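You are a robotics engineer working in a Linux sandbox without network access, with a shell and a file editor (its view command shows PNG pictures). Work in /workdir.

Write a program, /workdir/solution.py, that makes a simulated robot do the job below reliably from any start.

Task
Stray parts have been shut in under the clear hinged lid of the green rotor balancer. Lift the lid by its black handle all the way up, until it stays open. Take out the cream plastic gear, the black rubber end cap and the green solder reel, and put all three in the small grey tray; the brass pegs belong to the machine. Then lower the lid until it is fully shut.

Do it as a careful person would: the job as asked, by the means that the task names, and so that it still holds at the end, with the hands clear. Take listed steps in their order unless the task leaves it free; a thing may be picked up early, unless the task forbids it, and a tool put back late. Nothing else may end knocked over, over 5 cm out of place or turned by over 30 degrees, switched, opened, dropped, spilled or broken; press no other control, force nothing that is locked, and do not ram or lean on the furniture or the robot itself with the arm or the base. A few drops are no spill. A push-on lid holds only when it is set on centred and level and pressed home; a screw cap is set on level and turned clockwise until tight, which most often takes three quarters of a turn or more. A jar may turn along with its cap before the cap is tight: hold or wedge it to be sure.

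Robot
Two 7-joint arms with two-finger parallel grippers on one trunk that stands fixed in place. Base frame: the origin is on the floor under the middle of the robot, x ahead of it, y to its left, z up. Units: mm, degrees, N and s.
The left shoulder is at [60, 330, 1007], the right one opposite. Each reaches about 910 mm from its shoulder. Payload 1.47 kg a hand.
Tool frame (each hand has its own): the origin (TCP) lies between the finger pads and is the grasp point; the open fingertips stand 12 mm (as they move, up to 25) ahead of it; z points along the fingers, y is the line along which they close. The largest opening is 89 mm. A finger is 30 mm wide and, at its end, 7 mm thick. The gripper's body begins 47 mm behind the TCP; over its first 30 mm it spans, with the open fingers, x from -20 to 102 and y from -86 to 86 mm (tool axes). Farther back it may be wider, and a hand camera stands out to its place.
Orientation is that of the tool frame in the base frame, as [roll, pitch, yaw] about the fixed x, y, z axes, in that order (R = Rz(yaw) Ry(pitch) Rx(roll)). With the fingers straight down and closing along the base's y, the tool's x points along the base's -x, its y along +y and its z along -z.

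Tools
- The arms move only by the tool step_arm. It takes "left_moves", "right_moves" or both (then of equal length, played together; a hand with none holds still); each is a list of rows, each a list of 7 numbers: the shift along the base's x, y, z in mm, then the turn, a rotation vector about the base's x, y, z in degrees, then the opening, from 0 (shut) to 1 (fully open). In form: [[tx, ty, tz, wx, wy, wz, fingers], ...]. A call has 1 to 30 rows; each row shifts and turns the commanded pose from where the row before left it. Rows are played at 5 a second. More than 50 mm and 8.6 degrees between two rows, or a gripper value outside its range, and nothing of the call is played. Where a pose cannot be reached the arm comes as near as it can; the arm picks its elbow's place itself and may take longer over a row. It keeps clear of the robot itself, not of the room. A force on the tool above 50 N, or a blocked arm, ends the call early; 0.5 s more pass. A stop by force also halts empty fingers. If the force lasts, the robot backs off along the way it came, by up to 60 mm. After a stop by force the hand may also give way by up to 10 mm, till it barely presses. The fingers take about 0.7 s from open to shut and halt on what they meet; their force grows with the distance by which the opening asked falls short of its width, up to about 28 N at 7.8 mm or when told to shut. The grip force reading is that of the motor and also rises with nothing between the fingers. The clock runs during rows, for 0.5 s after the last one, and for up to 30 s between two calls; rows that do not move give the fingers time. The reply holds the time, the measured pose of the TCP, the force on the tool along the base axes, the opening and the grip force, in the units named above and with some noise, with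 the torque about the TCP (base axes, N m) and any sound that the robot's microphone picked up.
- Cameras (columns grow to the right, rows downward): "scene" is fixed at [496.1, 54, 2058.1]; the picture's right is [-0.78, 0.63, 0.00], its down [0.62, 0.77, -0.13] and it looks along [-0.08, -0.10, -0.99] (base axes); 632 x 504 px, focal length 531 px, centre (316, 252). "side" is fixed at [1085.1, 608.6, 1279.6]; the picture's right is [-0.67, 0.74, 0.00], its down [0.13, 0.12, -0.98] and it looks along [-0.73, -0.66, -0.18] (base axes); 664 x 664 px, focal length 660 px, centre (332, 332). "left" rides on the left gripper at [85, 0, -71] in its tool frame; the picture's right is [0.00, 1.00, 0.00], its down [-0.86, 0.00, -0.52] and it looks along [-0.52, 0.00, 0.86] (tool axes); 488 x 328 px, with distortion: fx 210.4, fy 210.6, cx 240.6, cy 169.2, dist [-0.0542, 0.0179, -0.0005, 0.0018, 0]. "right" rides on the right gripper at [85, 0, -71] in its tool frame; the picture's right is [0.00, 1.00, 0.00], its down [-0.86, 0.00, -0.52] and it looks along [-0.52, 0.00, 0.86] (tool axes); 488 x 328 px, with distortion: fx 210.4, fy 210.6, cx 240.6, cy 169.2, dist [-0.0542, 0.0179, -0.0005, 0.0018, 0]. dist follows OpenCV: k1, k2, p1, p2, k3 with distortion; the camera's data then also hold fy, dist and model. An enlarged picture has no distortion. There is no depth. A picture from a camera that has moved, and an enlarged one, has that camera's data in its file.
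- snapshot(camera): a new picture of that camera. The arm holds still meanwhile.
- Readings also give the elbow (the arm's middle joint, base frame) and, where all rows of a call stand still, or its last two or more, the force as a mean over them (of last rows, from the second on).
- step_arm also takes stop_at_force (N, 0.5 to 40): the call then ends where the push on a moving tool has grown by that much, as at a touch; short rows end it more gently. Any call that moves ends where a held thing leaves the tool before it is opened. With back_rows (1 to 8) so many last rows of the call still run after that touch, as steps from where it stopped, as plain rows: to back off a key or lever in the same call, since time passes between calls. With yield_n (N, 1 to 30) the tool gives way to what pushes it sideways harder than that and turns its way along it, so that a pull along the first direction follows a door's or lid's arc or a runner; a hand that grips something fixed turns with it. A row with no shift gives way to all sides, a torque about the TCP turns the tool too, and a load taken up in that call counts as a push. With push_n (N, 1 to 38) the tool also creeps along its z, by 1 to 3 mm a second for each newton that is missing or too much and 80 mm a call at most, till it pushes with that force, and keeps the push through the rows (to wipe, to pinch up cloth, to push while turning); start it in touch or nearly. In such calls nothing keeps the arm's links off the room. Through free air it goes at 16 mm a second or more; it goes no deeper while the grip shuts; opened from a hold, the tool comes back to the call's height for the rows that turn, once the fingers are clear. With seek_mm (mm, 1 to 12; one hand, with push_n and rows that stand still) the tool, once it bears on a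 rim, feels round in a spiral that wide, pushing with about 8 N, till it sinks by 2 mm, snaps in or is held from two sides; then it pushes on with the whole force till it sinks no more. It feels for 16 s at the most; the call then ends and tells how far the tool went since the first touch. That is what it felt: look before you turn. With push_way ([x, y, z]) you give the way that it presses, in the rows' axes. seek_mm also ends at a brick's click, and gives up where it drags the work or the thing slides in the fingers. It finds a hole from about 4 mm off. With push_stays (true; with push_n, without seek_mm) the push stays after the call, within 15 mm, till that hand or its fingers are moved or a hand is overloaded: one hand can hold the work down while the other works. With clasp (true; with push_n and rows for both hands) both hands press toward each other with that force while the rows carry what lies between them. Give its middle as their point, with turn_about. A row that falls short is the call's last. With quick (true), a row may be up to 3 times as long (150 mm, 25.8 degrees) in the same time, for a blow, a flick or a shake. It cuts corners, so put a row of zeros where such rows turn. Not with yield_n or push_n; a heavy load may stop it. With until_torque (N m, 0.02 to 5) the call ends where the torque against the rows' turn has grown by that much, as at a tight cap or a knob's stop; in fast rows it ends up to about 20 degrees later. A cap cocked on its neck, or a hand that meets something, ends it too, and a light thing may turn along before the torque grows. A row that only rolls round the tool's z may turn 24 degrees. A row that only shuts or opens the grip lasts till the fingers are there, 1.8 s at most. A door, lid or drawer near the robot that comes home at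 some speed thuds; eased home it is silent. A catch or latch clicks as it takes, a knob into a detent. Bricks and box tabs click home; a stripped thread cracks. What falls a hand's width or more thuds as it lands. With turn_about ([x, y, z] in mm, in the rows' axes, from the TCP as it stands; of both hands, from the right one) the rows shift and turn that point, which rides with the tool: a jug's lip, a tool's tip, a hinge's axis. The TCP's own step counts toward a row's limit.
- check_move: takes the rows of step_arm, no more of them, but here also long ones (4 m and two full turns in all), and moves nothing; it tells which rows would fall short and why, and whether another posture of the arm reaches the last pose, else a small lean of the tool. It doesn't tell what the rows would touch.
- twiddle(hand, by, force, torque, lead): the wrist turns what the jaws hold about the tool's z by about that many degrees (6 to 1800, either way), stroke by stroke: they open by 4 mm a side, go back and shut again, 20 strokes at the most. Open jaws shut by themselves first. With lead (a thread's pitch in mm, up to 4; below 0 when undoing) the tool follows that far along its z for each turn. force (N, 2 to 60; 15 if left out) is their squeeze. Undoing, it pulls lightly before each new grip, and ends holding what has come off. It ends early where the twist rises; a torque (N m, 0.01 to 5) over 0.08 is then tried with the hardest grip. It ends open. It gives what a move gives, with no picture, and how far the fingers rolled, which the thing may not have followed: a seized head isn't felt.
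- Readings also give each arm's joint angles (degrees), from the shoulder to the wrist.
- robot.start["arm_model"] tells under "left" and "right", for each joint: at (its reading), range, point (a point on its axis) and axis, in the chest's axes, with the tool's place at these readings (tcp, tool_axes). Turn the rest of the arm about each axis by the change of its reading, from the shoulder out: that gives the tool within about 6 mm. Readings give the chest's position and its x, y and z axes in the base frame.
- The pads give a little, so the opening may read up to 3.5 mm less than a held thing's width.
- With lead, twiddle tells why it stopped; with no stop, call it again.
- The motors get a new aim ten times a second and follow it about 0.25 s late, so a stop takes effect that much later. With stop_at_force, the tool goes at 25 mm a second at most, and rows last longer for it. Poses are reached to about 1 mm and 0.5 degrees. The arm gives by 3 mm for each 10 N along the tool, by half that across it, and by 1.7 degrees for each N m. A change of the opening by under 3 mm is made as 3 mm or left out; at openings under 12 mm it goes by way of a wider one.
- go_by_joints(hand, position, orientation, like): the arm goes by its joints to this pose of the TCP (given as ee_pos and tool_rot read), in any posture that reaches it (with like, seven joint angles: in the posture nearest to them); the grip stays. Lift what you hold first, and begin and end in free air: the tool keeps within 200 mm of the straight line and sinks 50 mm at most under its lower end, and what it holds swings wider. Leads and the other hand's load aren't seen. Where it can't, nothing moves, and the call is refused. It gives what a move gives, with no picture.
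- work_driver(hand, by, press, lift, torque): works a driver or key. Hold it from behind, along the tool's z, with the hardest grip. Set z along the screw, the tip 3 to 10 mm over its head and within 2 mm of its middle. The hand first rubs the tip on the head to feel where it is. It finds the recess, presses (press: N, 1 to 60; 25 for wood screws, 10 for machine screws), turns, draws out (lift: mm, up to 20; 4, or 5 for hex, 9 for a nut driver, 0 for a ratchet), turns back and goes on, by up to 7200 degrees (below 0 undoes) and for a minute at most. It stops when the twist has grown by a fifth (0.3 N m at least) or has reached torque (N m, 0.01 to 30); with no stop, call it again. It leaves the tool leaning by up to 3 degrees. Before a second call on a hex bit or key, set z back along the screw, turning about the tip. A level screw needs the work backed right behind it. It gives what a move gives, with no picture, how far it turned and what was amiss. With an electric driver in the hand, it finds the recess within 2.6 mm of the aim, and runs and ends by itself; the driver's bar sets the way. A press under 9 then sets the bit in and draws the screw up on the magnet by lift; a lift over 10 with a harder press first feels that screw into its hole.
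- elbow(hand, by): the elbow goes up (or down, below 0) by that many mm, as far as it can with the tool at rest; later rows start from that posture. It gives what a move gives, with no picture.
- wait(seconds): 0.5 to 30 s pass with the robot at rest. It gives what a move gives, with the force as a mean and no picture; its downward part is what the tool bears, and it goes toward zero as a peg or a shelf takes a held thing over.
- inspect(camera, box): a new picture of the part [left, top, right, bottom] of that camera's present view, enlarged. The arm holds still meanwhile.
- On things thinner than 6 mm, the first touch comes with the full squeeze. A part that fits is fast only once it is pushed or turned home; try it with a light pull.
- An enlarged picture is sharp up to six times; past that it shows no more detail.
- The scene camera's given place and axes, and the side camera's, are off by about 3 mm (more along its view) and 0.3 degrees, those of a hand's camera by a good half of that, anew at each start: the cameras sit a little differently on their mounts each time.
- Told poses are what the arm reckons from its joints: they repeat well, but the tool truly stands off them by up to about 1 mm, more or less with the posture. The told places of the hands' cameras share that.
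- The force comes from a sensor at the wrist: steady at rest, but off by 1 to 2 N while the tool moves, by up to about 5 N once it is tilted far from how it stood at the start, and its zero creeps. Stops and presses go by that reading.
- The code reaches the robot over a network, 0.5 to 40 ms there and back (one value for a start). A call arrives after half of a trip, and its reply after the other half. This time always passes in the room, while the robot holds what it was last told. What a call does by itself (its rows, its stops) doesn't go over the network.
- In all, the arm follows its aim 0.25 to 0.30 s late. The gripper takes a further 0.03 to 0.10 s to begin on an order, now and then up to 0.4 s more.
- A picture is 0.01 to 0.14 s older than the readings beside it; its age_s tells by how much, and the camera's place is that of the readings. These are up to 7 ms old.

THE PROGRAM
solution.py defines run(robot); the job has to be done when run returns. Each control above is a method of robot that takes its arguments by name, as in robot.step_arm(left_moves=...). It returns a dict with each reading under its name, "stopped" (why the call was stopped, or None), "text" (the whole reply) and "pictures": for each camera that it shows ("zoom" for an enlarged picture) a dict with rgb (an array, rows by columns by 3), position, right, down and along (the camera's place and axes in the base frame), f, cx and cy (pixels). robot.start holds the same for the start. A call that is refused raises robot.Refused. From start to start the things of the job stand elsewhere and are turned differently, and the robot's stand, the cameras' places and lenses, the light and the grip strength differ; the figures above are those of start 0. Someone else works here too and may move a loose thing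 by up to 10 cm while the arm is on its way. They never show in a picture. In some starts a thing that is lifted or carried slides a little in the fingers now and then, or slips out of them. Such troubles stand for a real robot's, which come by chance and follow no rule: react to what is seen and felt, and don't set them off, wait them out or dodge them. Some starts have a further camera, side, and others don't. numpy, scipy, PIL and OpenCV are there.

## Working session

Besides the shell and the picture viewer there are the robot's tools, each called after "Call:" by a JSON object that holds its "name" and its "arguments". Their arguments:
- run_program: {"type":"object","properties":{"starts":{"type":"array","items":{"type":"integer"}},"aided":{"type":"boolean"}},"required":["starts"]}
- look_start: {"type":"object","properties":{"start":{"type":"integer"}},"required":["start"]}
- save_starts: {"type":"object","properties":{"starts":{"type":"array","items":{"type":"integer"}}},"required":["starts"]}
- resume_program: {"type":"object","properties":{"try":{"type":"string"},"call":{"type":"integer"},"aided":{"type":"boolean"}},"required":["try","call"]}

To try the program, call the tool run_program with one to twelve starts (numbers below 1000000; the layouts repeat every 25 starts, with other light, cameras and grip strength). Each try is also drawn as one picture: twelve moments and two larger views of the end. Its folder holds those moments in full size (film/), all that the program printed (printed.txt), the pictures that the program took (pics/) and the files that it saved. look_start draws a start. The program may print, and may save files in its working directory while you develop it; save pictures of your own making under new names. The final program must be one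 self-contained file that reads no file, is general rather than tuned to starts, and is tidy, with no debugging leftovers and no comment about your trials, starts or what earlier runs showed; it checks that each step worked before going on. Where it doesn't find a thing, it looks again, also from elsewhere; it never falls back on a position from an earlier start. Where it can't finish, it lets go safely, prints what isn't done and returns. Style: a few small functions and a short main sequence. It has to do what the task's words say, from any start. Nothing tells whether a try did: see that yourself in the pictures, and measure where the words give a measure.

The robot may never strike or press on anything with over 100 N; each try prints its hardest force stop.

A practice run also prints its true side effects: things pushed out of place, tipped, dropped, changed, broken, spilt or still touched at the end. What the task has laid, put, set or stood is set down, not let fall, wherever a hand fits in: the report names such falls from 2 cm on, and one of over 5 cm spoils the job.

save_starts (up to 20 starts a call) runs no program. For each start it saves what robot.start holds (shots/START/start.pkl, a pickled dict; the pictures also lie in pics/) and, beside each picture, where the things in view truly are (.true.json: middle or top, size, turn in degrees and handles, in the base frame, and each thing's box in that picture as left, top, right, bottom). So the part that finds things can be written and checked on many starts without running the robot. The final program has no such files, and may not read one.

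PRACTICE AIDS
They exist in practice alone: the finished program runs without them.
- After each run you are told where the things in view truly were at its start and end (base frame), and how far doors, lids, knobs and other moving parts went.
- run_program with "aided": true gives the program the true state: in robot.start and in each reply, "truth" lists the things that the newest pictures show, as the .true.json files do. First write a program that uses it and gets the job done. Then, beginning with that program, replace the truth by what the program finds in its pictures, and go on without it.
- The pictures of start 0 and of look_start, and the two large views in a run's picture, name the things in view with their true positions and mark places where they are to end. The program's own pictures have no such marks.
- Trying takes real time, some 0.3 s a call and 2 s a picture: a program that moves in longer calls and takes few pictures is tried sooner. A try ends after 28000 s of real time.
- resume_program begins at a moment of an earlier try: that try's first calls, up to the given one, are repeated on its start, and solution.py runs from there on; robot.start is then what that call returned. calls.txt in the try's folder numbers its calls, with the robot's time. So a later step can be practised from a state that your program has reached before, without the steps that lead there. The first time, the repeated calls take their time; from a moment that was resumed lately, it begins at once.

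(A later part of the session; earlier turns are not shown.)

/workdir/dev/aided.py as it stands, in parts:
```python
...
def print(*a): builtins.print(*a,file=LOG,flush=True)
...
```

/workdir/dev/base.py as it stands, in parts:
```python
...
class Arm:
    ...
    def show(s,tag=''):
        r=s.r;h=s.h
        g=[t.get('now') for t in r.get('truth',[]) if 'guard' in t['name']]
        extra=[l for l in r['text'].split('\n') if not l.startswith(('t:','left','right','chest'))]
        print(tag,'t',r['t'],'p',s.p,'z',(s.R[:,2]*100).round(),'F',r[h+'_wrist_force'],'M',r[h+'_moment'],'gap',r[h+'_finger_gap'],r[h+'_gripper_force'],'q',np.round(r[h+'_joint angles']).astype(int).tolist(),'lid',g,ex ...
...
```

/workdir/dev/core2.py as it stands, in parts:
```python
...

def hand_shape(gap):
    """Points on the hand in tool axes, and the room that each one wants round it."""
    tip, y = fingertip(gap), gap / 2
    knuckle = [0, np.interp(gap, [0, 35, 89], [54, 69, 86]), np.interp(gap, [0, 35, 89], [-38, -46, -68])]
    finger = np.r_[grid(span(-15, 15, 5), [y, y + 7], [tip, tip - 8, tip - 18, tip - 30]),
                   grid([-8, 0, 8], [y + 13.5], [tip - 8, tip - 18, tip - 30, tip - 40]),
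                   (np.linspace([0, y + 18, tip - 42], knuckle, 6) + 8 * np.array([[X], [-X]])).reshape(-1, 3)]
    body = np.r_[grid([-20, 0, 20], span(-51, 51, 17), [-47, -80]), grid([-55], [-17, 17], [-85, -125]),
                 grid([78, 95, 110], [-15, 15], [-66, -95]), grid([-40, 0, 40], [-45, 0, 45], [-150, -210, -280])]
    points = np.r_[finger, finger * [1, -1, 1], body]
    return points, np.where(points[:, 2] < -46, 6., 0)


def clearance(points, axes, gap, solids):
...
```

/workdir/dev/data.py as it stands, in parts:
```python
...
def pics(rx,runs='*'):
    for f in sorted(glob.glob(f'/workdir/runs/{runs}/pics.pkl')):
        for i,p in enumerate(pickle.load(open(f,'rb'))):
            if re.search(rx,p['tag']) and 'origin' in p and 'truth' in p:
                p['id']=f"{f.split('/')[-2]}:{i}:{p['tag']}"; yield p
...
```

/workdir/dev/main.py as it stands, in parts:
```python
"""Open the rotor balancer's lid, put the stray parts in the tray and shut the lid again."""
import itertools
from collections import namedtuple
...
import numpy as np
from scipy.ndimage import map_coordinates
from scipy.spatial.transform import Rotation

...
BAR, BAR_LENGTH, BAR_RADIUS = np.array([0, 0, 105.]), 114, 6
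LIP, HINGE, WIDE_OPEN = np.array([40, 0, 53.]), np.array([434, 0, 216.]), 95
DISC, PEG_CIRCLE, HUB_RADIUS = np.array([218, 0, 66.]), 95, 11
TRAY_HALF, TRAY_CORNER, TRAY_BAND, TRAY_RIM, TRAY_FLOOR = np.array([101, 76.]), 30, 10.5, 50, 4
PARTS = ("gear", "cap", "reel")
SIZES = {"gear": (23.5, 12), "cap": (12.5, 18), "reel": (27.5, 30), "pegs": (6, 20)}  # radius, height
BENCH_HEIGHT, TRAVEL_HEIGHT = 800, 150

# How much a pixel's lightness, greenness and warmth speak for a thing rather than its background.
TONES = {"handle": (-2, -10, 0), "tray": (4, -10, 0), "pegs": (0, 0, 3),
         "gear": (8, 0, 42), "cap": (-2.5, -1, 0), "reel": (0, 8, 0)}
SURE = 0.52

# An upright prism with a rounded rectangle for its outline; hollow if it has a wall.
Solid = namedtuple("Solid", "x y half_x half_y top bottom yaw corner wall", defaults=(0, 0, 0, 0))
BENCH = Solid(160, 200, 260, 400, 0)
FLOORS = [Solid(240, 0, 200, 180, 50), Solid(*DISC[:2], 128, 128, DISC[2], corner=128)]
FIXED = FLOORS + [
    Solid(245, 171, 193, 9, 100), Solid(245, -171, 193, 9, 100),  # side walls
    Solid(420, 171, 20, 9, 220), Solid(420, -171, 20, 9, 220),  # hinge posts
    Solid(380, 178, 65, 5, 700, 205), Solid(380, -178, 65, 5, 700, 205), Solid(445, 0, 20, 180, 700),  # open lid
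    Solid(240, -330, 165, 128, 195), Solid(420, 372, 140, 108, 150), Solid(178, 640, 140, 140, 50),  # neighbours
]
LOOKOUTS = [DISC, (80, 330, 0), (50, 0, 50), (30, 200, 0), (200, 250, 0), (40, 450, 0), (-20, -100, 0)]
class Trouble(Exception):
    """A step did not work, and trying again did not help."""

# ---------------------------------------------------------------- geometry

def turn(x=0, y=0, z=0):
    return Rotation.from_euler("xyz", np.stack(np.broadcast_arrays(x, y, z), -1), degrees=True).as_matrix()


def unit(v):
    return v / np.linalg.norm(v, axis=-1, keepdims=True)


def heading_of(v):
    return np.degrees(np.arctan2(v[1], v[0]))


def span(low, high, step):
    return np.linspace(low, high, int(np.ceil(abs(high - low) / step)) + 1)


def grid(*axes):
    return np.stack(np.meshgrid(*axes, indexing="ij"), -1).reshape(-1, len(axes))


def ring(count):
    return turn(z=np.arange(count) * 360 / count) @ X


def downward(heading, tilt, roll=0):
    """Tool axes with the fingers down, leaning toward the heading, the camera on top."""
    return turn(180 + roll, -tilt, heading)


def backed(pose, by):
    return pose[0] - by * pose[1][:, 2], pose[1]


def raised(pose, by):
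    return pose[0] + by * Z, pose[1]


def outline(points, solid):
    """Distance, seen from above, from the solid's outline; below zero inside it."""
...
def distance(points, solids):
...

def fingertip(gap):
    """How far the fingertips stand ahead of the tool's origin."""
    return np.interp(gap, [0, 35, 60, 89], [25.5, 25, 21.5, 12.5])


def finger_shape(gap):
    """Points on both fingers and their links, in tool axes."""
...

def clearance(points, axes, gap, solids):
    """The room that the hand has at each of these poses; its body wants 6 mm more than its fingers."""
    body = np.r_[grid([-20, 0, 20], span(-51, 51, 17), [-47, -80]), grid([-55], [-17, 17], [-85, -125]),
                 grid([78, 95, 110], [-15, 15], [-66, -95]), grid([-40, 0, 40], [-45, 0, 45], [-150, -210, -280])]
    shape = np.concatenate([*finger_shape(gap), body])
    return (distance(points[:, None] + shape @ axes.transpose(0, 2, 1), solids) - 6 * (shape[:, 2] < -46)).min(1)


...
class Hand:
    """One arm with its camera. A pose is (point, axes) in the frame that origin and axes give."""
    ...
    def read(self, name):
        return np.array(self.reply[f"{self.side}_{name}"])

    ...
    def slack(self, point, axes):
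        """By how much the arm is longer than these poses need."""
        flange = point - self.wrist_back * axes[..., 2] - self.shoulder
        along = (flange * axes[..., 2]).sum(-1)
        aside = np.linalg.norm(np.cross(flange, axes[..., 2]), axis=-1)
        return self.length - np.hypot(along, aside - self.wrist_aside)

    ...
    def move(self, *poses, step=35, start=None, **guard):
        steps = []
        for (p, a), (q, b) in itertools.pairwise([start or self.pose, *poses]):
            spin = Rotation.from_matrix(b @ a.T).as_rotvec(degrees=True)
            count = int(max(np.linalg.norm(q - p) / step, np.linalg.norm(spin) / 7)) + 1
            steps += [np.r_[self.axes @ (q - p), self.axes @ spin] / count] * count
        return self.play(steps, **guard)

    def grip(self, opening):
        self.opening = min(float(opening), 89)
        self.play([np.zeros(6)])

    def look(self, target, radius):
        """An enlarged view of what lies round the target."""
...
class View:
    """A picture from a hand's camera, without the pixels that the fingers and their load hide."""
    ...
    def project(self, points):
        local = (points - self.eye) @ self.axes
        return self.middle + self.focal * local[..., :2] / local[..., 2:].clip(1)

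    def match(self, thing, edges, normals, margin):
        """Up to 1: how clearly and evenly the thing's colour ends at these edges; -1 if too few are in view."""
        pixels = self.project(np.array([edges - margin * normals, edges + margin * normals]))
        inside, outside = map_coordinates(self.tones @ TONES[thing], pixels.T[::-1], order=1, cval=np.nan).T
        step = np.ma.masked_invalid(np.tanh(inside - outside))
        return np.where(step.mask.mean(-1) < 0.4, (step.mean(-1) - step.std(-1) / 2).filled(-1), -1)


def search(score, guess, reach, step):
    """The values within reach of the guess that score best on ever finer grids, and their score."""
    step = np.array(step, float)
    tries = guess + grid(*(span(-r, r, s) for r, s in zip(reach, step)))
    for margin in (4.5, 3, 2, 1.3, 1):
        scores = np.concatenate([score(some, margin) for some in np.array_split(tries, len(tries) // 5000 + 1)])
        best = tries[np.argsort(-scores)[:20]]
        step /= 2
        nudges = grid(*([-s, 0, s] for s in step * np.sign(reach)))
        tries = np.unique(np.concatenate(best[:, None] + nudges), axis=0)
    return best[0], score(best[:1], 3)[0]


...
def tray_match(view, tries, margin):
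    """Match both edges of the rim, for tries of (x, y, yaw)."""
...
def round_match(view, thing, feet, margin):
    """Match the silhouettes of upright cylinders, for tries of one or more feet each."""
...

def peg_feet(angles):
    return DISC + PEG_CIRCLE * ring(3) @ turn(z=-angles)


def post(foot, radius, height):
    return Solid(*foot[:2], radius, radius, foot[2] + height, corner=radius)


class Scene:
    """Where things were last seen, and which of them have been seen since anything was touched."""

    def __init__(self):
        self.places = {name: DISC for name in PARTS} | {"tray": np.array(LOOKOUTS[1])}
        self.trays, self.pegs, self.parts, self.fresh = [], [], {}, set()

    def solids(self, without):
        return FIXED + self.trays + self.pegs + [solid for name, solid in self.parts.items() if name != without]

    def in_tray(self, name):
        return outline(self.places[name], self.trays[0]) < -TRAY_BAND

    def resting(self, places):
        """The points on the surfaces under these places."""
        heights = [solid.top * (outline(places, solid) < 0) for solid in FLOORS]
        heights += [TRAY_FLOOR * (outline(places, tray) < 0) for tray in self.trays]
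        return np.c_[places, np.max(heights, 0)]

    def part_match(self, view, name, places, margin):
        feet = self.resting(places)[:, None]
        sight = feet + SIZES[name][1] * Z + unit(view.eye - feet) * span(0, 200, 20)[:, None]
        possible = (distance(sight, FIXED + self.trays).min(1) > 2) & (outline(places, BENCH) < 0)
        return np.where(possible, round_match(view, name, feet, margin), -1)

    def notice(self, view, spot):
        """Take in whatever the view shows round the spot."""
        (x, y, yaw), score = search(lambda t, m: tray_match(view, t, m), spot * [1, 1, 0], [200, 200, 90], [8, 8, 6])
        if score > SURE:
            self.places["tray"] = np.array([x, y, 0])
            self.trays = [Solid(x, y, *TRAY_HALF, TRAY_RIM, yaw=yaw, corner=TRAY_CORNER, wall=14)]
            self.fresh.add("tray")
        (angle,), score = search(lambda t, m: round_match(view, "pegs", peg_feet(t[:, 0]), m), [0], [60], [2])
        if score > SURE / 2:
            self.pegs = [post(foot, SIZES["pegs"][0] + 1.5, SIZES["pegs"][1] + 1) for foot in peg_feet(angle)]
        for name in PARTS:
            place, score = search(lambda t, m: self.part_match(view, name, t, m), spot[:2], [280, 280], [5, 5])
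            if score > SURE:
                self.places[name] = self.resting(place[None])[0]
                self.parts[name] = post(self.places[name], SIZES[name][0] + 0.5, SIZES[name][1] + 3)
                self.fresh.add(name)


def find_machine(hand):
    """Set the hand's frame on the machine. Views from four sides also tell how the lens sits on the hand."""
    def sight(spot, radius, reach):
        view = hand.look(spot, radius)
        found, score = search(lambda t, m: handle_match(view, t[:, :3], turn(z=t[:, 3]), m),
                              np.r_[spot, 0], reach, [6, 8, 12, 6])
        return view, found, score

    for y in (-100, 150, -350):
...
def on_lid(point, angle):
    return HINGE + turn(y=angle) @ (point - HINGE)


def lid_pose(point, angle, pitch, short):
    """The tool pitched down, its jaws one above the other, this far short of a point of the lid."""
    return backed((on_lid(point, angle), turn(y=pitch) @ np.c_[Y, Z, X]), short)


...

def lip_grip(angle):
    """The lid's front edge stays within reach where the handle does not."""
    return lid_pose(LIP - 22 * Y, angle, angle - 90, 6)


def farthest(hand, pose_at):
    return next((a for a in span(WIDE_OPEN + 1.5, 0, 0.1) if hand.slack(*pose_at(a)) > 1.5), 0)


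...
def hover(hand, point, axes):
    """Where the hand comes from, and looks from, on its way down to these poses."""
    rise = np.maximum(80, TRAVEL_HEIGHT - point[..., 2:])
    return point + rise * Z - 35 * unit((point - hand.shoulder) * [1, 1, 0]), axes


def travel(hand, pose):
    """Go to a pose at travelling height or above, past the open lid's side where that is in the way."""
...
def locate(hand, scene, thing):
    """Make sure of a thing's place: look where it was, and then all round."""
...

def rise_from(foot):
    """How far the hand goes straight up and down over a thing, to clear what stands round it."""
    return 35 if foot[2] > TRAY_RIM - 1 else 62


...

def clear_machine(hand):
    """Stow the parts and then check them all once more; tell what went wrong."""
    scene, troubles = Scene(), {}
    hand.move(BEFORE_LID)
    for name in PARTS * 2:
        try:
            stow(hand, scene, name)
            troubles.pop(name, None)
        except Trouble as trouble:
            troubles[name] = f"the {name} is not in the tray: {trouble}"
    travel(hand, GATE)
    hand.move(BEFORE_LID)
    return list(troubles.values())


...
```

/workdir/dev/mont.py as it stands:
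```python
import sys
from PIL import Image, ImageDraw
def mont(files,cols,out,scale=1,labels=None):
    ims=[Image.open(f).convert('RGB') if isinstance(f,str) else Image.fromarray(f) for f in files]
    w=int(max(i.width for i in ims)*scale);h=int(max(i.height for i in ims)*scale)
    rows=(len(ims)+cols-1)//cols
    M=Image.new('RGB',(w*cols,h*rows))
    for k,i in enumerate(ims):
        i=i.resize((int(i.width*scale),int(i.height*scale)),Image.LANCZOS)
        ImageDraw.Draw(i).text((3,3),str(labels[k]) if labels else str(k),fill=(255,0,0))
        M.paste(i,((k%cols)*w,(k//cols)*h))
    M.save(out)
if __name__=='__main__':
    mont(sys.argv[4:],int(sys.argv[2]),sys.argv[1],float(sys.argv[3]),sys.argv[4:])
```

```bash
cd /workdir && cat > dev/show.py <<'E'
import pickle,sys,glob; sys.path.insert(0,'/workdir/dev')
from mont import mont
# usage: show.py cols scale run:i,j,k ...
cols,scale=int(sys.argv[1]),float(sys.argv[2])
ims=[];lab=[]
for r in sys.argv[3:]:
    r,idx=r.split(':')
    f=sorted(glob.glob(f'/workdir/runs/{r}/pics.pkl'))[-1]
    P=pickle.load(open(f,'rb'))
    for i in eval('['+idx+']'):
        ims.append(P[i]['zoom']['rgb']);lab.append(f"{f.split('/')[-2]} {i} {P[i]['tag']}")
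mont(ims,cols,'/workdir/dev/m1.png',scale,lab)
E
grep -n "pic " runs/011_start30/log.txt | sed -n '33,45p' | cut -c1-250; python dev/show.py 3 0.9 011_start28:8,9,21 011_start30:44,45,50
```

```text
56:   pic 39 #169 at [200. 250.   0.] tray/pegs/gear/cap/reel [0.81, -1.0, 0.99, 0.3, 0.12] tray [ 87. 304.   0.] err [ 1.3 -1.9] gear [ 32.8 298.4   4. ] err [ 2.2 -1.9]
58:   pic 40 #172 at [ 40. 450.   0.] tray/pegs/gear/cap/reel [0.85, -1.0, 1.0, 0.37, -1.0] tray [ 86.5 306.    0. ] err [0.8 0.1] gear [ 32.5 300.6   4. ] err [1.8 0.3]
59:   pic 41 #175 at [ -20. -100.    0.] tray/pegs/gear/cap/reel [-0.01, -1.0, 0.21, 0.14, 0.19]
60:   pic 42 #178 at [260.5  40.9  66. ] tray/pegs/gear/cap/reel [-0.05, -0.01, 0.08, 0.21, 0.99] reel [261.1  41.6  66. ] err [0.6 0.1]
64:   pic 43 #192 at [ 86.5 306.    0. ] tray/pegs/gear/cap/reel [0.84, -1.0, 0.99, 0.26, 0.16] tray [ 86.5 305.    0. ] err [ 0.8 -0.9] gear [ 31.8 300.1   4. ] err [ 1.2 -0.3]
65:   pic 44 #195 at [261.1  41.6  66. ] tray/pegs/gear/cap/reel [0.1, 0.5, 0.16, 0.32, 0.99] reel [260.5  41.2  66. ] err [ 0.9 -1.2]
66:   pic 45 #198 at [260.5  41.2  66. ] tray/pegs/gear/cap/reel [0.01, -0.0, 0.05, 0.15, 0.99] reel [260.5  41.9  66. ] err [ 0.9 -0.6]
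70:   pic 46 #209 at [ 86.5 305.    0. ] tray/pegs/gear/cap/reel [0.11, -1.0, 0.99, 0.2, -1.0] gear [ 31.5 296.6   4. ] err [ 0.8 -3.8]
71:   pic 47 #212 at [218.   0.  66.] tray/pegs/gear/cap/reel [0.1, 0.43, 0.31, 0.38, 0.23]
72:   pic 48 #215 at [ 80. 330.   0.] tray/pegs/gear/cap/reel [0.84, -1.0, 0.96, -1.0, 0.17] tray [ 86.5 305.5   0. ] err [ 0.8 -0.4] gear [ 31.6 300.3   4. ] err [ 0.9 -0. ]
73:   pic 49 #218 at [ 86.5 305.5   0. ] tray/pegs/gear/cap/reel [0.83, -1.0, 0.99, 0.26, 0.15] tray [ 86.5 305.5   0. ] err [ 0.8 -0.4] gear [ 31.5 300.5   4. ] err [0.8 0.2]
74:   pic 50 #221 at [260.5  41.9  66. ] tray/pegs/gear/cap/reel [0.11, 0.55, 0.24, 0.43, 0.12]
75:   pic 51 #224 at [218.   0.  66.] tray/pegs/gear/cap/reel [0.07, 0.46, 0.33, 0.39, 0.24]
```

View /workdir/dev/m1.png

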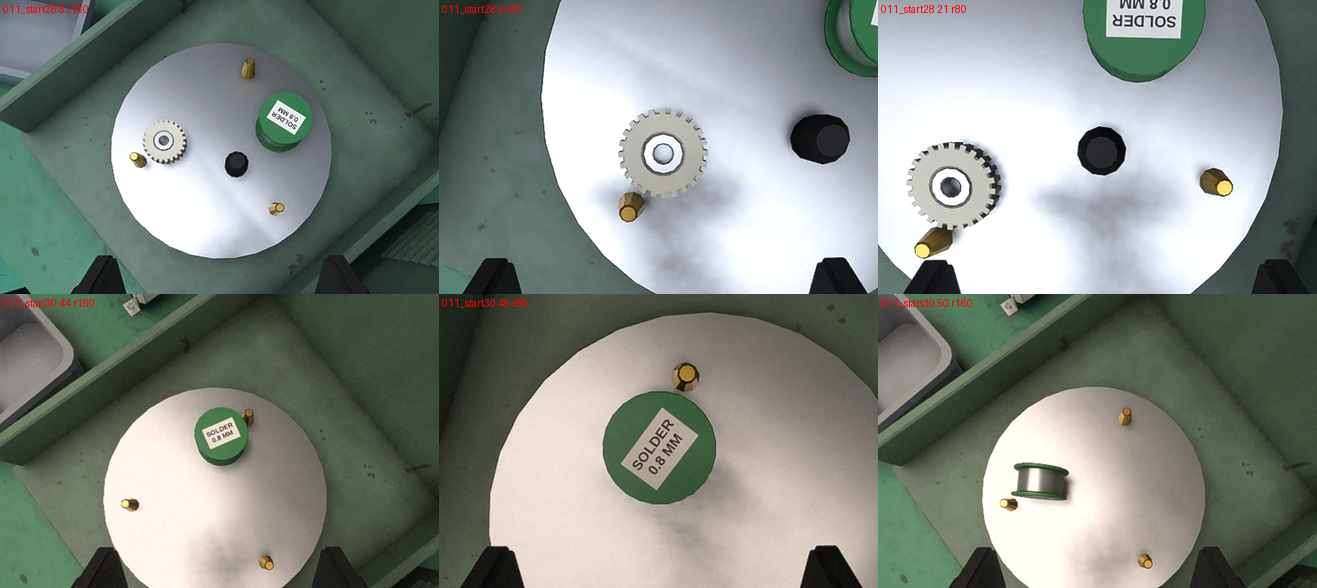

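```bash
cd /workdir && cat > dev/ev.py <<'E'
"""offline helpers: rebuild Views from logged pictures"""
import pickle,glob,sys,numpy as np
sys.path.insert(0,'/workdir/dev')
import main as M
NAMES = {"reel": "solder reel", "gear": "nylon planet gear", "cap": "axle end cap", "tray":"parts tray"}
class H:
    def __init__(s,p): s.pose=p['pose'];s.origin=p['origin'];s.axes=p['axes'];s.lens_offset=p['lens'];s.gap=p['gap'];s.holds=p['holds']
    def local(s,q): return (np.array(q)-s.origin)@s.axes
def views(*runs,tags=('r160','r80')):
    for r in runs:
        for f in sorted(glob.glob(f'/workdir/runs/{r}/pics.pkl')):
            for i,p in enumerate(pickle.load(open(f,'rb'))):
                if 'lens' in p and (tags is None or p['tag'] in tags):
                    p['id']=f"{f.split('/')[-2]}:{i}"; p['h']=H(p); yield p
def view(p): return M.View(p['h'],p['zoom'])
def true(p,n):
    t=p['truth'].get(NAMES[n]); return (p['h'].local(t['centre']),t.get('tilt') or 0,t) if t else (None,None,None)
E
python - <<'E'
import sys; sys.path.insert(0,'/workdir/dev')
from ev import *
import cv2
P=[p for p in views('011_start30')]
ims=[]
for p in P:
    c,t,T=true(p,'reel')
    if t>45:
        v=view(p); u=v.project(c); s=v.focal/np.linalg.norm(c-v.eye)
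        if 30<u[0]<v.tones.shape[1]-30 and 30<u[1]<v.tones.shape[0]-30:
            im=cv2.getRectSubPix(p['zoom']['rgb'],(int(100*s),int(100*s)),tuple(map(float,u)))
            ims.append((p['id'],cv2.resize(im,(300,300),interpolation=cv2.INTER_CUBIC)))
print(T,len(ims))
from mont import mont
ims=ims[:5]+ims[12:24:2][:5]
mont([i for _,i in ims],5,'/workdir/dev/m1.png',1,[l for l,_ in ims])
import pickle
m=pickle.load(open('/workdir/shots/0/start.pkl','rb'))['arm_model']['right']; print(m['range'])
E
```

```text
{'name': 'solder reel', 'centre': [622.0, 9.0, 893.0], 'size': [56.0, 53.0, 30.0], 'yaw': -42.0, 'tilt': 90, 'foot_top_z': [855.0, 931.0]} 53
[[-175.0, 175.0], [-116.0, 118.0], [-175.0, 175.0], [-3.0, 181.0], [-175.0, 175.0], [-95.0, 178.0], [-175.0, 175.0]]
```

View /workdir/dev/m1.png

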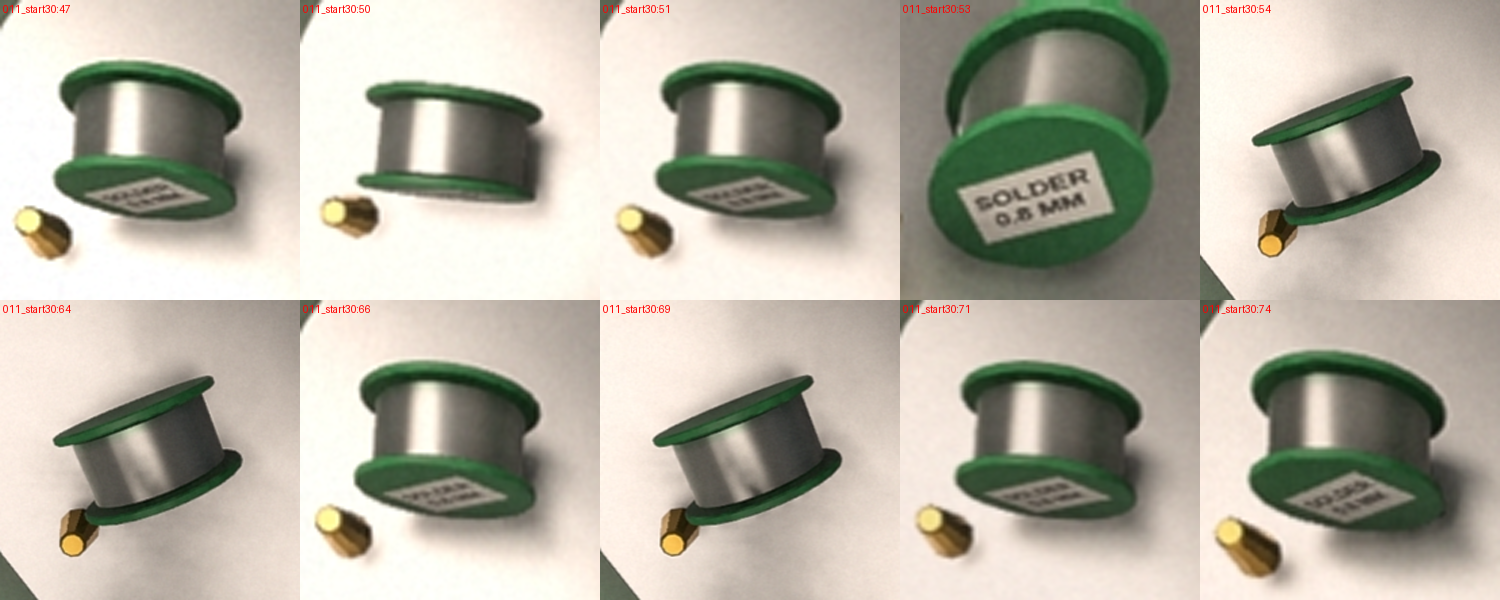

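```bash
cd /workdir && cat > /tmp/push.py <<'E'
import sys; sys.path.insert(0,'/workdir/dev')
from main import *
import pickle
class R: start=pickle.load(open('/workdir/shots/0/start.pkl','rb'))
h=Hand(R,'right')
def push(yaw,p1,y,up=0):
    def f(angle):
        axes=turn(z=yaw)@turn(y=np.interp(angle,[89,95],[8,p1]))@np.c_[Y,Z,X]
        return backed((on_lid(BAR+y*Y-up*X,angle),axes),fingertip(0)+BAR_RADIUS+15*np.tan(np.radians(yaw)))
    return f
for yaw,p1,y,up in [(0,-2,-34,0),(12,-2,-34,0),(12,-5,-34,0),(12,-7,-34,0),(18,-5,-34,0),(24,-5,-34,0),(30,-5,-34,0),(18,-5,-38,0),(18,-7,-38,2)]:
    f=push(yaw,p1,y,up); out=[]
    for o in [(492,-130),(442,-30),(492,-180),(492,-80),(392,-30)]:
        h.origin=np.array([*o,800.]); out.append(round(farthest(h,f),1))
    p,a=f(95); S=np.concatenate(finger_shape(0)); 
    y0=np.array([0,18,25.5-42]);kn=np.array([0,54,-38]); L=np.linspace(y0,kn,40)*[1,-1,1]; S=np.r_[S,L+8*X,L-8*X]
    q=(p+S@a.T-HINGE)@turn(y=95)+HINGE
    d=np.hypot((40-q[:,0]).clip(0),(50-q[:,2]).clip(0))
    print(yaw,p1,y,up,out,'lip clearance',d.min().round(1))
E
python /tmp/push.py; grep -c "pick \[" runs/011_*/log.txt; grep -h "pick \[.*False" runs/011_start2[679]/log.txt runs/011_start3[357]/log.txt | cut -c1-200
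```

```text
0 -2 -34 0 [np.float64(93.9), np.float64(95.9), np.float64(95.7), np.float64(89.8), np.float64(96.5)] lip clearance 0.0
12 -2 -34 0 [np.float64(95.3), np.float64(96.5), np.float64(96.3), np.float64(93.0), np.float64(96.5)] lip clearance 0.0
12 -5 -34 0 [np.float64(95.8), np.float64(96.5), np.float64(96.5), np.float64(94.0), np.float64(96.5)] lip clearance 0.0
12 -7 -34 0 [np.float64(96.1), np.float64(96.5), np.float64(96.5), np.float64(94.6), np.float64(96.5)] lip clearance 0.0
18 -5 -34 0 [np.float64(95.9), np.float64(96.5), np.float64(96.5), np.float64(94.4), np.float64(96.5)] lip clearance 0.0
24 -5 -34 0 [np.float64(95.8), np.float64(96.5), np.float64(96.4), np.float64(94.4), np.float64(96.5)] lip clearance 0.0
30 -5 -34 0 [np.float64(95.3), np.float64(96.5), np.float64(95.7), np.float64(93.8), np.float64(96.5)] lip clearance 0.0
18 -5 -38 0 [np.float64(96.0), np.float64(96.5), np.float64(96.5), np.float64(94.6), np.float64(96.5)] lip clearance 0.0
18 -7 -38 2 [np.float64(96.1), np.float64(96.5), np.float64(96.5), np.float64(94.8), np.float64(96.5)] lip clearance 0.0
runs/011_start26/log.txt:3
runs/011_start27/log.txt:3
runs/011_start28/log.txt:14
runs/011_start29/log.txt:3
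runs/011_start30/log.txt:14
runs/011_start33/log.txt:3
runs/011_start35/log.txt:4
runs/011_start37/log.txt:3
pick ['cap'] -> False true (array([311.5, -11.1,  77.1]), 0) #93 t 150.6 p [238.8  23.6 176.4] F [-0.3 -1.1  0.6] gap 88.8 q [35, 33, -29, 80, 26, 53, -27] lid 95.0
```

```bash
cd /workdir && cp dev/main.py dev/main_v1.py && python - <<'E'
s=open('dev/main.py').read()
def rep(a,b,n=1):
    global s
    assert s.count(a)>=1,a
    s=s.replace(a,b) if n==0 else s.replace(a,b,n)
def between(a,b,new):
    global s
    i=s.index(a); j=s.index(b,i) if b else len(s)
    s=s[:i]+new+s[j:]
between('# How much a pixel','SURE =','''# How much a pixel's lightness, greenness and warmth speak for a thing rather than its background.
# The gear is the lighter of the two in the shade and the darker on a glaring disc.
TONES = {"handle": [(-2, -10, 0)], "tray": [(4, -10, 0)], "pegs": [(0, 0, 3)],
         "gear": [(8, 0, 42), (-3, 0, 42)], "cap": [(-2.5, -1, 0)], "reel": [(0, 8, 2)]}
''')
between('def clearance(','# ------','''def hand_shape(gap):
    body = np.r_[grid([-20, 0, 20], span(-51, 51, 17), [-47, -80]), grid([-55], [-17, 17], [-85, -125]),
                 grid([78, 95, 110], [-15, 15], [-66, -95]), grid([-40, 0, 40], [-45, 0, 45], [-150, -210, -280])]
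    return np.concatenate([*finger_shape(gap), body])


def clearance(points, axes, gap, solids):
    """The room that the hand has at each of these poses; its body wants 6 mm more than its fingers."""
    shape = hand_shape(gap)
    return (distance(points[:, None] + shape @ axes.transpose(0, 2, 1), solids) - 6 * (shape[:, 2] < -46)).min(1)


''')
rep('''def fingertip(gap):''','''def ground(points, solids, margin=0):
    """The height of the highest solid under each point, or within the margin of it."""
    return np.max([solid.top * (outline(points, solid) < margin) for solid in solids], 0)


def fingertip(gap):''')
between('    def match(self, thing','def search','''    def shows(self, points):
        pixels = self.project(points)
        return ((pixels > 0) & (pixels < self.tones.shape[1::-1])).all(-1)

    def match(self, thing, edges, normals, margin):
        """Up to 1: how clearly and evenly the thing's colour ends at these edges; -1 if too few are in view."""
        pixels = self.project(np.array([edges - margin * normals, edges + margin * normals])).T[::-1]
        samples = [map_coordinates(self.tones @ tone, pixels, order=1, cval=np.nan).T for tone in TONES[thing]]
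        step = np.ma.masked_invalid([np.tanh(inside - outside) for inside, outside in samples])
        return np.where(step.mask.mean(-1) < 0.4, (step.mean(-1) - step.std(-1) / 2).filled(-1), -1).max(0)


''')
rep('''def peg_feet(''','''def lying_reel_match(view, feet, yaws):
    """Match both sides of the thin flanges of a reel that lies with its axis at these yaws."""
    (radius, length), (cos, sin) = SIZES["reel"], ring(16)[1:8].T[:2, :, None]
    middles, axes = feet + radius * Z, (turn(z=yaws) @ X)[:, None]
    sight = unit(middles - view.eye)
    slant = (axes * sight).sum(-1, keepdims=True)
    axes, slant = np.where(slant < 0, -axes, axes), abs(slant)
    across, end = unit(np.cross(axes, sight)), (length / 2 - 1.5) * axes
    arc = (radius - 1) * (cos * across + sin * np.cross(axes, across))
    outward = unit(cos * slant * across + sin * np.cross(sight, across))
    rims = middles + np.concatenate([arc + end, arc + end, arc - end, -arc - end], 1)
    normals = np.concatenate([outward, -outward, outward, -outward], 1)
    return view.match("reel", rims + 3.5 * normals, normals, 3.5)


def peg_feet(''')
between('class Scene:','def find_machine','''class Scene:
    """Where things were last seen, and which of them have been seen since anything was touched."""

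    def __init__(self):
        self.places = {name: DISC for name in PARTS} | {"tray": np.array(LOOKOUTS[1])}
        self.trays, self.pegs, self.parts, self.fresh = [], [], {}, set()

    def solids(self, without):
        return FIXED + self.trays + self.pegs + [solid for name, solid in self.parts.items() if name != without]

    def in_tray(self, name):
        return outline(self.places[name], self.trays[0]) < -TRAY_BAND

    def resting(self, places):
        """The points on the surfaces under these places."""
        floors = FLOORS + [tray._replace(top=TRAY_FLOOR) for tray in self.trays]
        return np.c_[places[:, :2], ground(places, floors)]

    def part_match(self, view, name, tries, margin):
        """Match a standing part for tries of (x, y), or the lying reel for tries of (x, y, yaw)."""
        feet, scores = self.resting(tries)[:, None], np.full(len(tries), -1.)
        ok = view.shows(feet[:, 0]) & (outline(tries, BENCH) < 0)
        if ok.any():
            lying = tries.shape[1] == 3
            scores[ok] = (lying_reel_match(view, feet[ok], tries[ok, 2]) if lying else
                          round_match(view, name, feet[ok], margin))
        ok = scores > 0
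        sight = feet[ok] + SIZES[name][1] * Z + unit(view.eye - feet[ok]) * span(0, 200, 20)[:, None]
        scores[ok] *= distance(sight, FIXED + self.trays).min(1) > 2
        return scores

    def find_part(self, view, name, spot):
        (radius, height), match = SIZES[name], functools.partial(self.part_match, view, name)
        place, score = search(match, spot[:2], [280, 280], [5, 5])
        foot = self.resting(place[None])[0]
        solid = post(foot, radius, height + 3)
        if name == "reel" and score < 0.85:
            place, other = search(match, spot * [1, 1, 0], [280, 280, 84], [5, 5, 12])
            if other > score:
                score, foot = other, self.resting(place[None])[0]
                solid = Solid(*foot[:2], height / 2, radius, foot[2] + 2 * radius, yaw=place[2])
        if score > SURE:
            self.places[name], self.parts[name] = foot, solid
            self.fresh.add(name)

    def notice(self, view, spot, parts=PARTS):
        """Take in what the view shows round the spot of the tray, the pegs and these parts."""
        (x, y, yaw), score = search(lambda t, m: tray_match(view, t, m), spot * [1, 1, 0], [200, 200, 90], [8, 8, 6])
        if score > SURE:
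            self.places["tray"] = np.array([x, y, 0])
            self.trays = [Solid(x, y, *TRAY_HALF, TRAY_RIM, yaw=yaw, corner=TRAY_CORNER, wall=14)]
            self.fresh.add("tray")
        (angle,), score = search(lambda t, m: round_match(view, "pegs", peg_feet(t[:, 0]), m), [0], [60], [2])
        if score > SURE / 2:
            self.pegs = [post(foot, SIZES["pegs"][0] + 1.5, SIZES["pegs"][1] + 1) for foot in peg_feet(angle)]
        for name in parts:
            self.find_part(view, name, spot)


''')
rep('import itertools','import functools\nimport itertools')
between('def lid_pose','def lip_grip','''def lid_pose(point, angle, pitch, short, yaw=0):
    """The tool pitched down, its jaws one above the other, this far short of a point of the lid."""
    return backed((on_lid(point, angle), turn(0, pitch, yaw) @ np.c_[Y, Z, X]), short)


def bar_grip(angle):
    return lid_pose(BAR - 22 * Y, angle, max(np.interp(angle, [0, 50, 85], [40, 25, 8]), angle - 78), 10)


def bar_push(angle):
    """The corner of the shut fingertips against the handle reaches farther than a grip on it."""
    pitch = np.interp(angle, [89, WIDE_OPEN], [8, -2])
    return lid_pose(BAR - 32 * Y, angle, pitch, fingertip(0) + BAR_RADIUS + 3, yaw=12)


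''')
between('def rise_from','def clear_machine','''def carry(hand, scene, name, pose, load):
    """Take the load, points in tool axes, to the pose slowly and low, so that a slip does little harm."""
    corners = [hand.pose[0], pose[0]]
    if (corners[0][1] > WALL_Y) != (corners[1][1] > WALL_Y):
        crossing = corners[0] + (corners[1] - corners[0]) * (WALL_Y - corners[0][1]) / (corners[1] - corners[0])[1]
        corners.insert(1, np.minimum(crossing, [180, np.inf, np.inf]))
    way = np.r_[0, np.cumsum(np.linalg.norm(np.diff(corners, axis=0), axis=1))] + np.arange(len(corners))
    along = span(0, way[-1], 10)
    points = interp1d(way, corners, axis=0)(along) * [1, 1, 0]
    axes = Slerp([0, way[-1]], Rotation.from_matrix([hand.pose[1], pose[1]]))(along).as_matrix()
    shape = points[:, None] + np.r_[hand_shape(hand.gap), load] @ axes.transpose(0, 2, 1)
    low = [solid for solid in scene.solids(name) if solid.top < 200]
    needed = (ground(shape, low, 12) - shape[..., 2]).max(1) + 10
    needed[[0, -1]] = np.maximum(needed[[0, -1]], [corners[0][2], pose[0][2]])
    points[:, 2] = (needed - 1.2 * abs(along - along[:, None])).max(1)
    return hand.move(*zip(points, axes), step=17) and hand.holds


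def rise_from(foot):
    """How far the hand goes straight up and down over a thing, to clear what stands round it."""
    return 35 if foot[2] > TRAY_RIM - 1 else 60


def in_reach(hand, points, axes, rise):
    return np.minimum(hand.slack(points + rise * Z, axes), hand.slack(*hover(hand, points, axes))) > 6


def grasps(hand, scene, name, width, headings):
    """Poses that take the part across this width, as (merit, pose, opening): the more room the better."""
    foot, bearing = scene.places[name], heading_of(scene.places[name] - hand.shoulder)
    rolls = [-16, -8, 0, 8, 16] if name == "cap" else [0]
    heading, tilt, roll, shift = grid(headings, span(5, 35, 5), rolls, [-5, 0, 5]).T
    axes, tip = downward(heading, tilt, roll), fingertip(width)
    points = foot + turn(z=heading) @ X * (shift + 0.2 * tilt)[:, None] - tip * axes[:, :, 2]
    points[:, 2] = foot[2] + 2 - (axes[:, 2] @ grid([-15, 15], [-width / 2 - 7, width / 2 + 7], [tip]).T).min(1)
    cost = 0.012 * abs(heading - bearing) + 0.06 * abs(tilt - 20) + 0.2 * abs(roll) + 0.2 * abs(shift)
    cost += sum(3 * (abs(heading - tried) < 20) for place, tried in scene.misses if np.linalg.norm(place - foot) < 10)
    ok = in_reach(hand, points, axes, rise_from(foot)) & (abs(heading - bearing) < 140) & (abs(heading - 20) < 125)
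    points, axes, cost = points[ok], axes[ok], cost[ok]
    solids = [solid for solid in scene.solids(name) if solid.top > foot[2] + 1]
    shut = clearance(points, axes, width, solids)
    for spare in (8, 5):
        room = np.minimum(shut, clearance(points, axes, width + 2 * spare, solids)).clip(None, spare - 1)
        yield from zip(room - cost, zip(points, axes), itertools.repeat((width, width + 2 * spare)))


def plan_grasp(hand, scene, name):
    """The best pose to take the part in, its width there and the opening to come with."""
    part, half_turns = scene.parts[name], np.array([-180, 0, 180])
    ways = ([(2 * part.corner, span(-104, 144, 8))] if part.corner else
            [(2 * part.half_x, part.yaw + 90 + half_turns), (2 * part.half_y, part.yaw + half_turns)])
    options = [option for way in ways for option in grasps(hand, scene, name, *way)]
    if not options:
        raise Trouble(f"the {name} is out of reach")
    _, pose, (width, opening) = max(options, key=lambda option: option[0])
    return pose, width, opening


def plan_place(hand, scene, name, axes, held):
    """The pose that stands the part, whose foot is at held in the tool, in the tray and leaves room for more."""
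    radius, middle = spread(scene.parts[name]), scene.places["tray"]
    solids = [solid for solid in scene.solids(name) if outline(middle, solid) < 250]
    spots = middle + grid(span(-72, 72, 6), span(-48, 48, 6), [TRAY_FLOOR]) @ turn(z=-scene.trays[0].yaw)
    free = distance(spots, solids)
    index, swivel, lean = grid(np.flatnonzero(free > radius), span(-90, 90, 10), [0, 8, 16, 24]).T
    spin = heading_of(middle - hand.shoulder) - heading_of(axes[:, 0]) + swivel
    axes = turn(z=spin) @ axes @ turn(y=lean)
    points = spots[index.astype(int)] - axes @ held
    ok = in_reach(hand, points, axes, rise_from(middle)) & (abs(spin) < 160)
    if not ok.any():
        raise Trouble("the tray is out of reach")
    index, points, axes = index[ok].astype(int), points[ok], axes[ok]
    room = np.minimum(free[index] - radius, clearance(points, axes, hand.gap + 10, solids)).clip(None, 6)
    roomy = spots[np.unique(index[(free[index] > 38) & (lean[ok] < 20)])]
    spared = (np.linalg.norm(spots[:, None] - roomy, axis=2) > radius + 42).sum(1)
    i = (room + 6 * (spared / (spared.max() + 1))[index] - (0.006 * abs(swivel) + 0.12 * lean)[ok]).argmax()
    return points[i], axes[i]


def touch_down(hand, pose, rise):
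    """Come down gently on the pose until something touches; tell how far above it that was."""
    if hand.move(raised(pose, rise), raised(pose, 6), step=5, stop_at_force=6):
        hand.move(raised(pose, -12), step=1, stop_at_force=3)
    return hand.pose[0][2] - pose[0][2]


def withdraw(hand, pose, rise):
    hand.move(raised(pose, rise), step=12)
    hand.opening = 89
    hand.move(hover(hand, *pose))


def pick(hand, scene, name):
    """Take hold of the part after a close look; tell whether that worked."""
    foot = scene.places[name]
    travel(hand, hover(hand, *plan_grasp(hand, scene, name)[0]))
    scene.fresh.discard(name)
    scene.notice(hand.look(foot, 80), foot)
    locate(hand, scene, name)
    if np.linalg.norm(scene.places[name] - foot) > 15:
        return False
    pose, width, opening = plan_grasp(hand, scene, name)
    hand.opening = opening
    scene.fresh.clear()
    if travel(hand, hover(hand, *pose)) and touch_down(hand, pose, rise_from(foot)) < 3:
        hand.move(raised(hand.pose, 2.5 + fingertip(width) - fingertip(hand.gap)))
        hand.grip(0)
        if width / 2 < hand.gap < opening - 3:
            return True
        hand.grip(opening)
    scene.misses.append((foot, heading_of(pose[1][:, 0])))
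    withdraw(hand, pose, rise_from(foot))
    return False


def set_down(hand, scene, name, pose, load):
    """Stand the held part down at the pose and let go, unless something else is in the way."""
    rise = rise_from(scene.resting(pose[0][None])[0])
    if carry(hand, scene, name, raised(pose, rise), load):
        if touch_down(hand, pose, rise) < 15 and hand.holds:
            hand.move(raised(hand.pose, 1))
            hand.grip(hand.gap + 10)
            withdraw(hand, pose, rise)
            return True
        hand.move(raised(pose, rise), step=12)
    return False


def put(hand, scene, name):
    """Put the held part in the tray, or else back where it was; tell whether it got there without slipping."""
    grasp, foot = hand.pose, scene.places[name]
    held = (foot - grasp[0]) @ grasp[1] * [1, 0, 1]
    load = held + spread(scene.parts[name]) * ring(12) @ grasp[1]
    try:
        for _ in range(3):
            tray, axes = scene.places["tray"], plan_place(hand, scene, name, grasp[1], held)[1]
            if carry(hand, scene, name, (tray + 100 * Z - 45 * unit(axes[:, 0] * [1, 1, 0]), axes), load):
                scene.notice(hand.look(tray, 160), tray, parts=[other for other in PARTS if other != name][:PARTS.index(name)])
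                locate(hand, scene, "tray")
            done = hand.holds and set_down(hand, scene, name, plan_place(hand, scene, name, grasp[1], held), load)
            scene.fresh.clear()
            if not hand.holds:
                scene.places[name] = scene.resting(hand.pose[0][None])[0]
                del scene.parts[name]
                return done
        raise Trouble(f"the {name} finds no place in the tray")
    except Trouble:
        if hand.holds:
            set_down(hand, scene, name, grasp, load)
        raise


def stow(hand, scene, name):
    """Work on the part until it is seen in the tray."""
    for attempt in range(11):
        hand.opening = 89
        locate(hand, scene, name)
        locate(hand, scene, "tray")
        if scene.in_tray(name):
            return
        if attempt < 10 and pick(hand, scene, name):
            put(hand, scene, name)
    raise Trouble(f"the {name} can't be taken hold of")


''')
rep("self.trays, self.pegs, self.parts, self.fresh = [], [], {}, set()","self.trays, self.pegs, self.parts, self.fresh, self.misses = [], [], {}, set(), []")
rep('''class Scene:''','''def spread(solid):
    """The radius of the circle round a solid's outline."""
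    return np.hypot(solid.half_x - solid.corner, solid.half_y - solid.corner) + solid.corner


class Scene:''')
rep('BENCH_HEIGHT, TRAVEL_HEIGHT = 800, 150','BENCH_HEIGHT, TRAVEL_HEIGHT, WALL_Y = 800, 150, 171')
rep('from scipy.ndimage','from scipy.interpolate import interp1d\nfrom scipy.ndimage')
rep('import Rotation','import Rotation, Slerp')
open('dev/main.py','w').write(s)
E
cat > dev/test_scores.py <<'E'
import sys; sys.path.insert(0,'/workdir/dev')
from ev import *
import time,functools,collections
from multiprocessing import Pool
def one(p):
    v=view(p); sc=M.Scene(); out=[]
    c,_,T=true(p,'tray')
    if c is not None: sc.trays=[M.Solid(*c[:2],*M.TRAY_HALF,M.TRAY_RIM,yaw=T['yaw'],corner=M.TRAY_CORNER,wall=14)]
    for n in names:
        c,t,T=true(p,n)
        if p['holds'] and c is not None and np.linalg.norm(c-p['pose'][0])<40: continue
        res=[];_s=M.search
        M.search=lambda *a:(res.append(_s(*a)),res[-1])[1]
        t0=time.time(); sc.find_part(v,n,p['target']); M.search=_s
        place,score=max(res,key=lambda r:r[1])
        err=np.linalg.norm(place[:2]-c[:2]) if c is not None else 999
        u=v.project(c) if c is not None else np.array([-1,-1]); m=M.SIZES[n][0]*v.focal/np.linalg.norm(c-v.eye) if c is not None else 0
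        inview=bool(((u>m)&(u<np.array(v.tones.shape[1::-1])-m)).all()) and not np.isnan(v.tones[int(u[1]),int(u[0]),0])
        out.append((p['id'],n,t,inview,round(float(score),2),round(float(err),1),len(place),None if c is None else c.round(),time.time()-t0,[round(float(r[1]),2) for r in res]))
    return out
if __name__=='__main__':
    names=sys.argv[1].split(','); stride=int(sys.argv[2])
    P=list(views(*sys.argv[3:]))[::stride]
    R=[r for o in Pool(2).map(one,P) for r in o]
    pickle.dump(R,open('/tmp/R.pkl','wb'))
    for n in names:
        for lying in (0,1):
            A=[r for r in R if r[1]==n and (r[2]>20)==lying]
            hit=[r for r in A if r[5]<8 and r[3]]; fal=[r for r in A if r[5]>=8]
            if A: print(n,'lying' if lying else 'upright','hits',len(hit),'score pct',np.percentile([r[4] for r in hit] or [0],[0,5,25,50]).round(2),'err',np.percentile([r[5] for r in hit] or [0],[50,95,100]).round(1),'false top',sorted([r[4] for r in fal])[-4:],'time',round(np.mean([r[8] for r in A]),2))
            bad=[r for r in A if (r[5]>=8 and r[4]>M.SURE-0.04) or (r[3] and (r[5]>=8 or r[4]<M.SURE+0.05))]
            for r in bad[:8]: print('    ',r[0],'tilt',r[2],'inview',r[3],r[9],'err',r[5],'at',r[7])
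            if len(bad)>8: print('     ...',len(bad))
E
OMP_NUM_THREADS=1 python dev/test_scores.py gear,cap,reel 2 '01[01]_*'
```

```text
gear upright hits 69 score pct [0.4  0.69 0.78 1.  ] err [1.6 3.9 5.1] false top [0.4, 0.4, 0.41, 0.49] time 0.08
     011_start27:11 tilt 0 inview True [0.55] err 1.8 at [ 37. 404.  10.]
     011_start27:15 tilt 0 inview True [0.51] err 1.6 at [ 37. 404.  10.]
     011_start27:19 tilt 0 inview True [0.4] err 1.6 at [ 37. 404.  10.]
     011_start30:26 tilt 0 inview False [0.49] err 336.4 at [ 31. 300.   8.]
cap upright hits 36 score pct [0.8  0.89 0.96 1.  ] err [1.8 3.6 3.7] false top [0.38, 0.38, 0.39, 0.4] time 0.04
cap lying hits 0 score pct [0. 0. 0. 0.] err [0. 0. 0.] false top [0.42, 0.43, 0.43, 0.46] time 0.05
     011_start30:14 tilt 93 inview True [0.33] err 322.7 at [-256.  423. -788.]
     011_start30:16 tilt 90 inview True [0.32] err 331.6 at [-266.  559. -789.]
     011_start30:18 tilt 90 inview True [0.28] err 740.9 at [-266.  559. -789.]
     011_start30:20 tilt 90 inview True [-1.0] err 331.9 at [-266.  559. -789.]
     011_start30:22 tilt 90 inview True [0.29] err 343.9 at [-266.  559. -789.]
     011_start30:24 tilt 90 inview True [0.29] err 366.4 at [-266.  559. -789.]
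     011_start30:26 tilt 90 inview True [0.29] err 969.1 at [-266.  559. -789.]
     011_start30:28 tilt 90 inview True [0.38] err 330.2 at [-266.  559. -789.]
     ... 52
reel upright hits 30 score pct [0.63 0.68 0.91 0.98] err [1.6 2.5 2.9] false top [0.38, 0.41, 0.5, 0.52] time 0.46
     010_start0:8 tilt 0 inview False [0.4, 0.5] err 11.4 at [197. -62.  80.]
     010_start0:12 tilt 0 inview False [0.09, 0.52] err 17.5 at [197. -62.  80.]
reel lying hits 20 score pct [0.72 0.77 0.83 0.84] err [0.9 2.3 3.4] false top [0.85, 0.86, 0.87, 0.9] time 0.79
     011_start30:58 tilt 90 inview True [0.85] err 11.5 at [180.  37.  91.]
     011_start30:68 tilt 90 inview True [0.86] err 11.5 at [180.  37.  91.]
     011_start30:102 tilt 90 inview True [0.87] err 11.5 at [180.  37.  91.]
     011_start30:122 tilt 90 inview True [0.9] err 11.9 at [180.  37.  91.]
```

```bash
cd /workdir && python dev/show.py 3 0.9 011_start27:11,19 011_start30:58,26 010_start0:8,12; python - <<'E'
import pickle
R=pickle.load(open('/tmp/R.pkl','rb'))
for r in R:
    if r[1]=='reel' and r[2]>20 and r[3]: print(r[0][-3:],r[9],r[5],r[6],end=' | ')
E
```

```text
:50 [0.12, 0.72] 1.3 3 | :54 [0.03, 0.93] 1.4 3 | :56 [0.27, 0.85] 1.2 3 | :58 [0.85] 11.5 2 | :60 [0.22, 0.84] 0.6 3 | :64 [0.07, 0.93] 1.5 3 | :66 [0.22, 0.84] 0.6 3 | :68 [0.86] 11.5 2 | :70 [0.21, 0.84] 0.2 3 | :74 [0.36, 0.88] 1.8 3 | :82 [0.75, 0.83] 3.4 3 | :90 [0.13, 0.77] 1.2 3 | :98 [-1.0, 0.93] 0.7 3 | 100 [0.28, 0.84] 1.2 3 | 102 [0.87] 11.5 2 | 104 [0.17, 0.83] 0.2 3 | 108 [0.04, 0.94] 0.7 3 | 110 [0.21, 0.84] 0.9 3 | 112 [0.85, 0.93] 2.2 3 | 114 [0.17, 0.84] 0.3 3 | 118 [0.03, 0.93] 0.7 3 | 120 [0.24, 0.83] 0.9 3 | 122 [0.9] 11.9 2 | 124 [0.22, 0.82] 0.2 3 | 
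```

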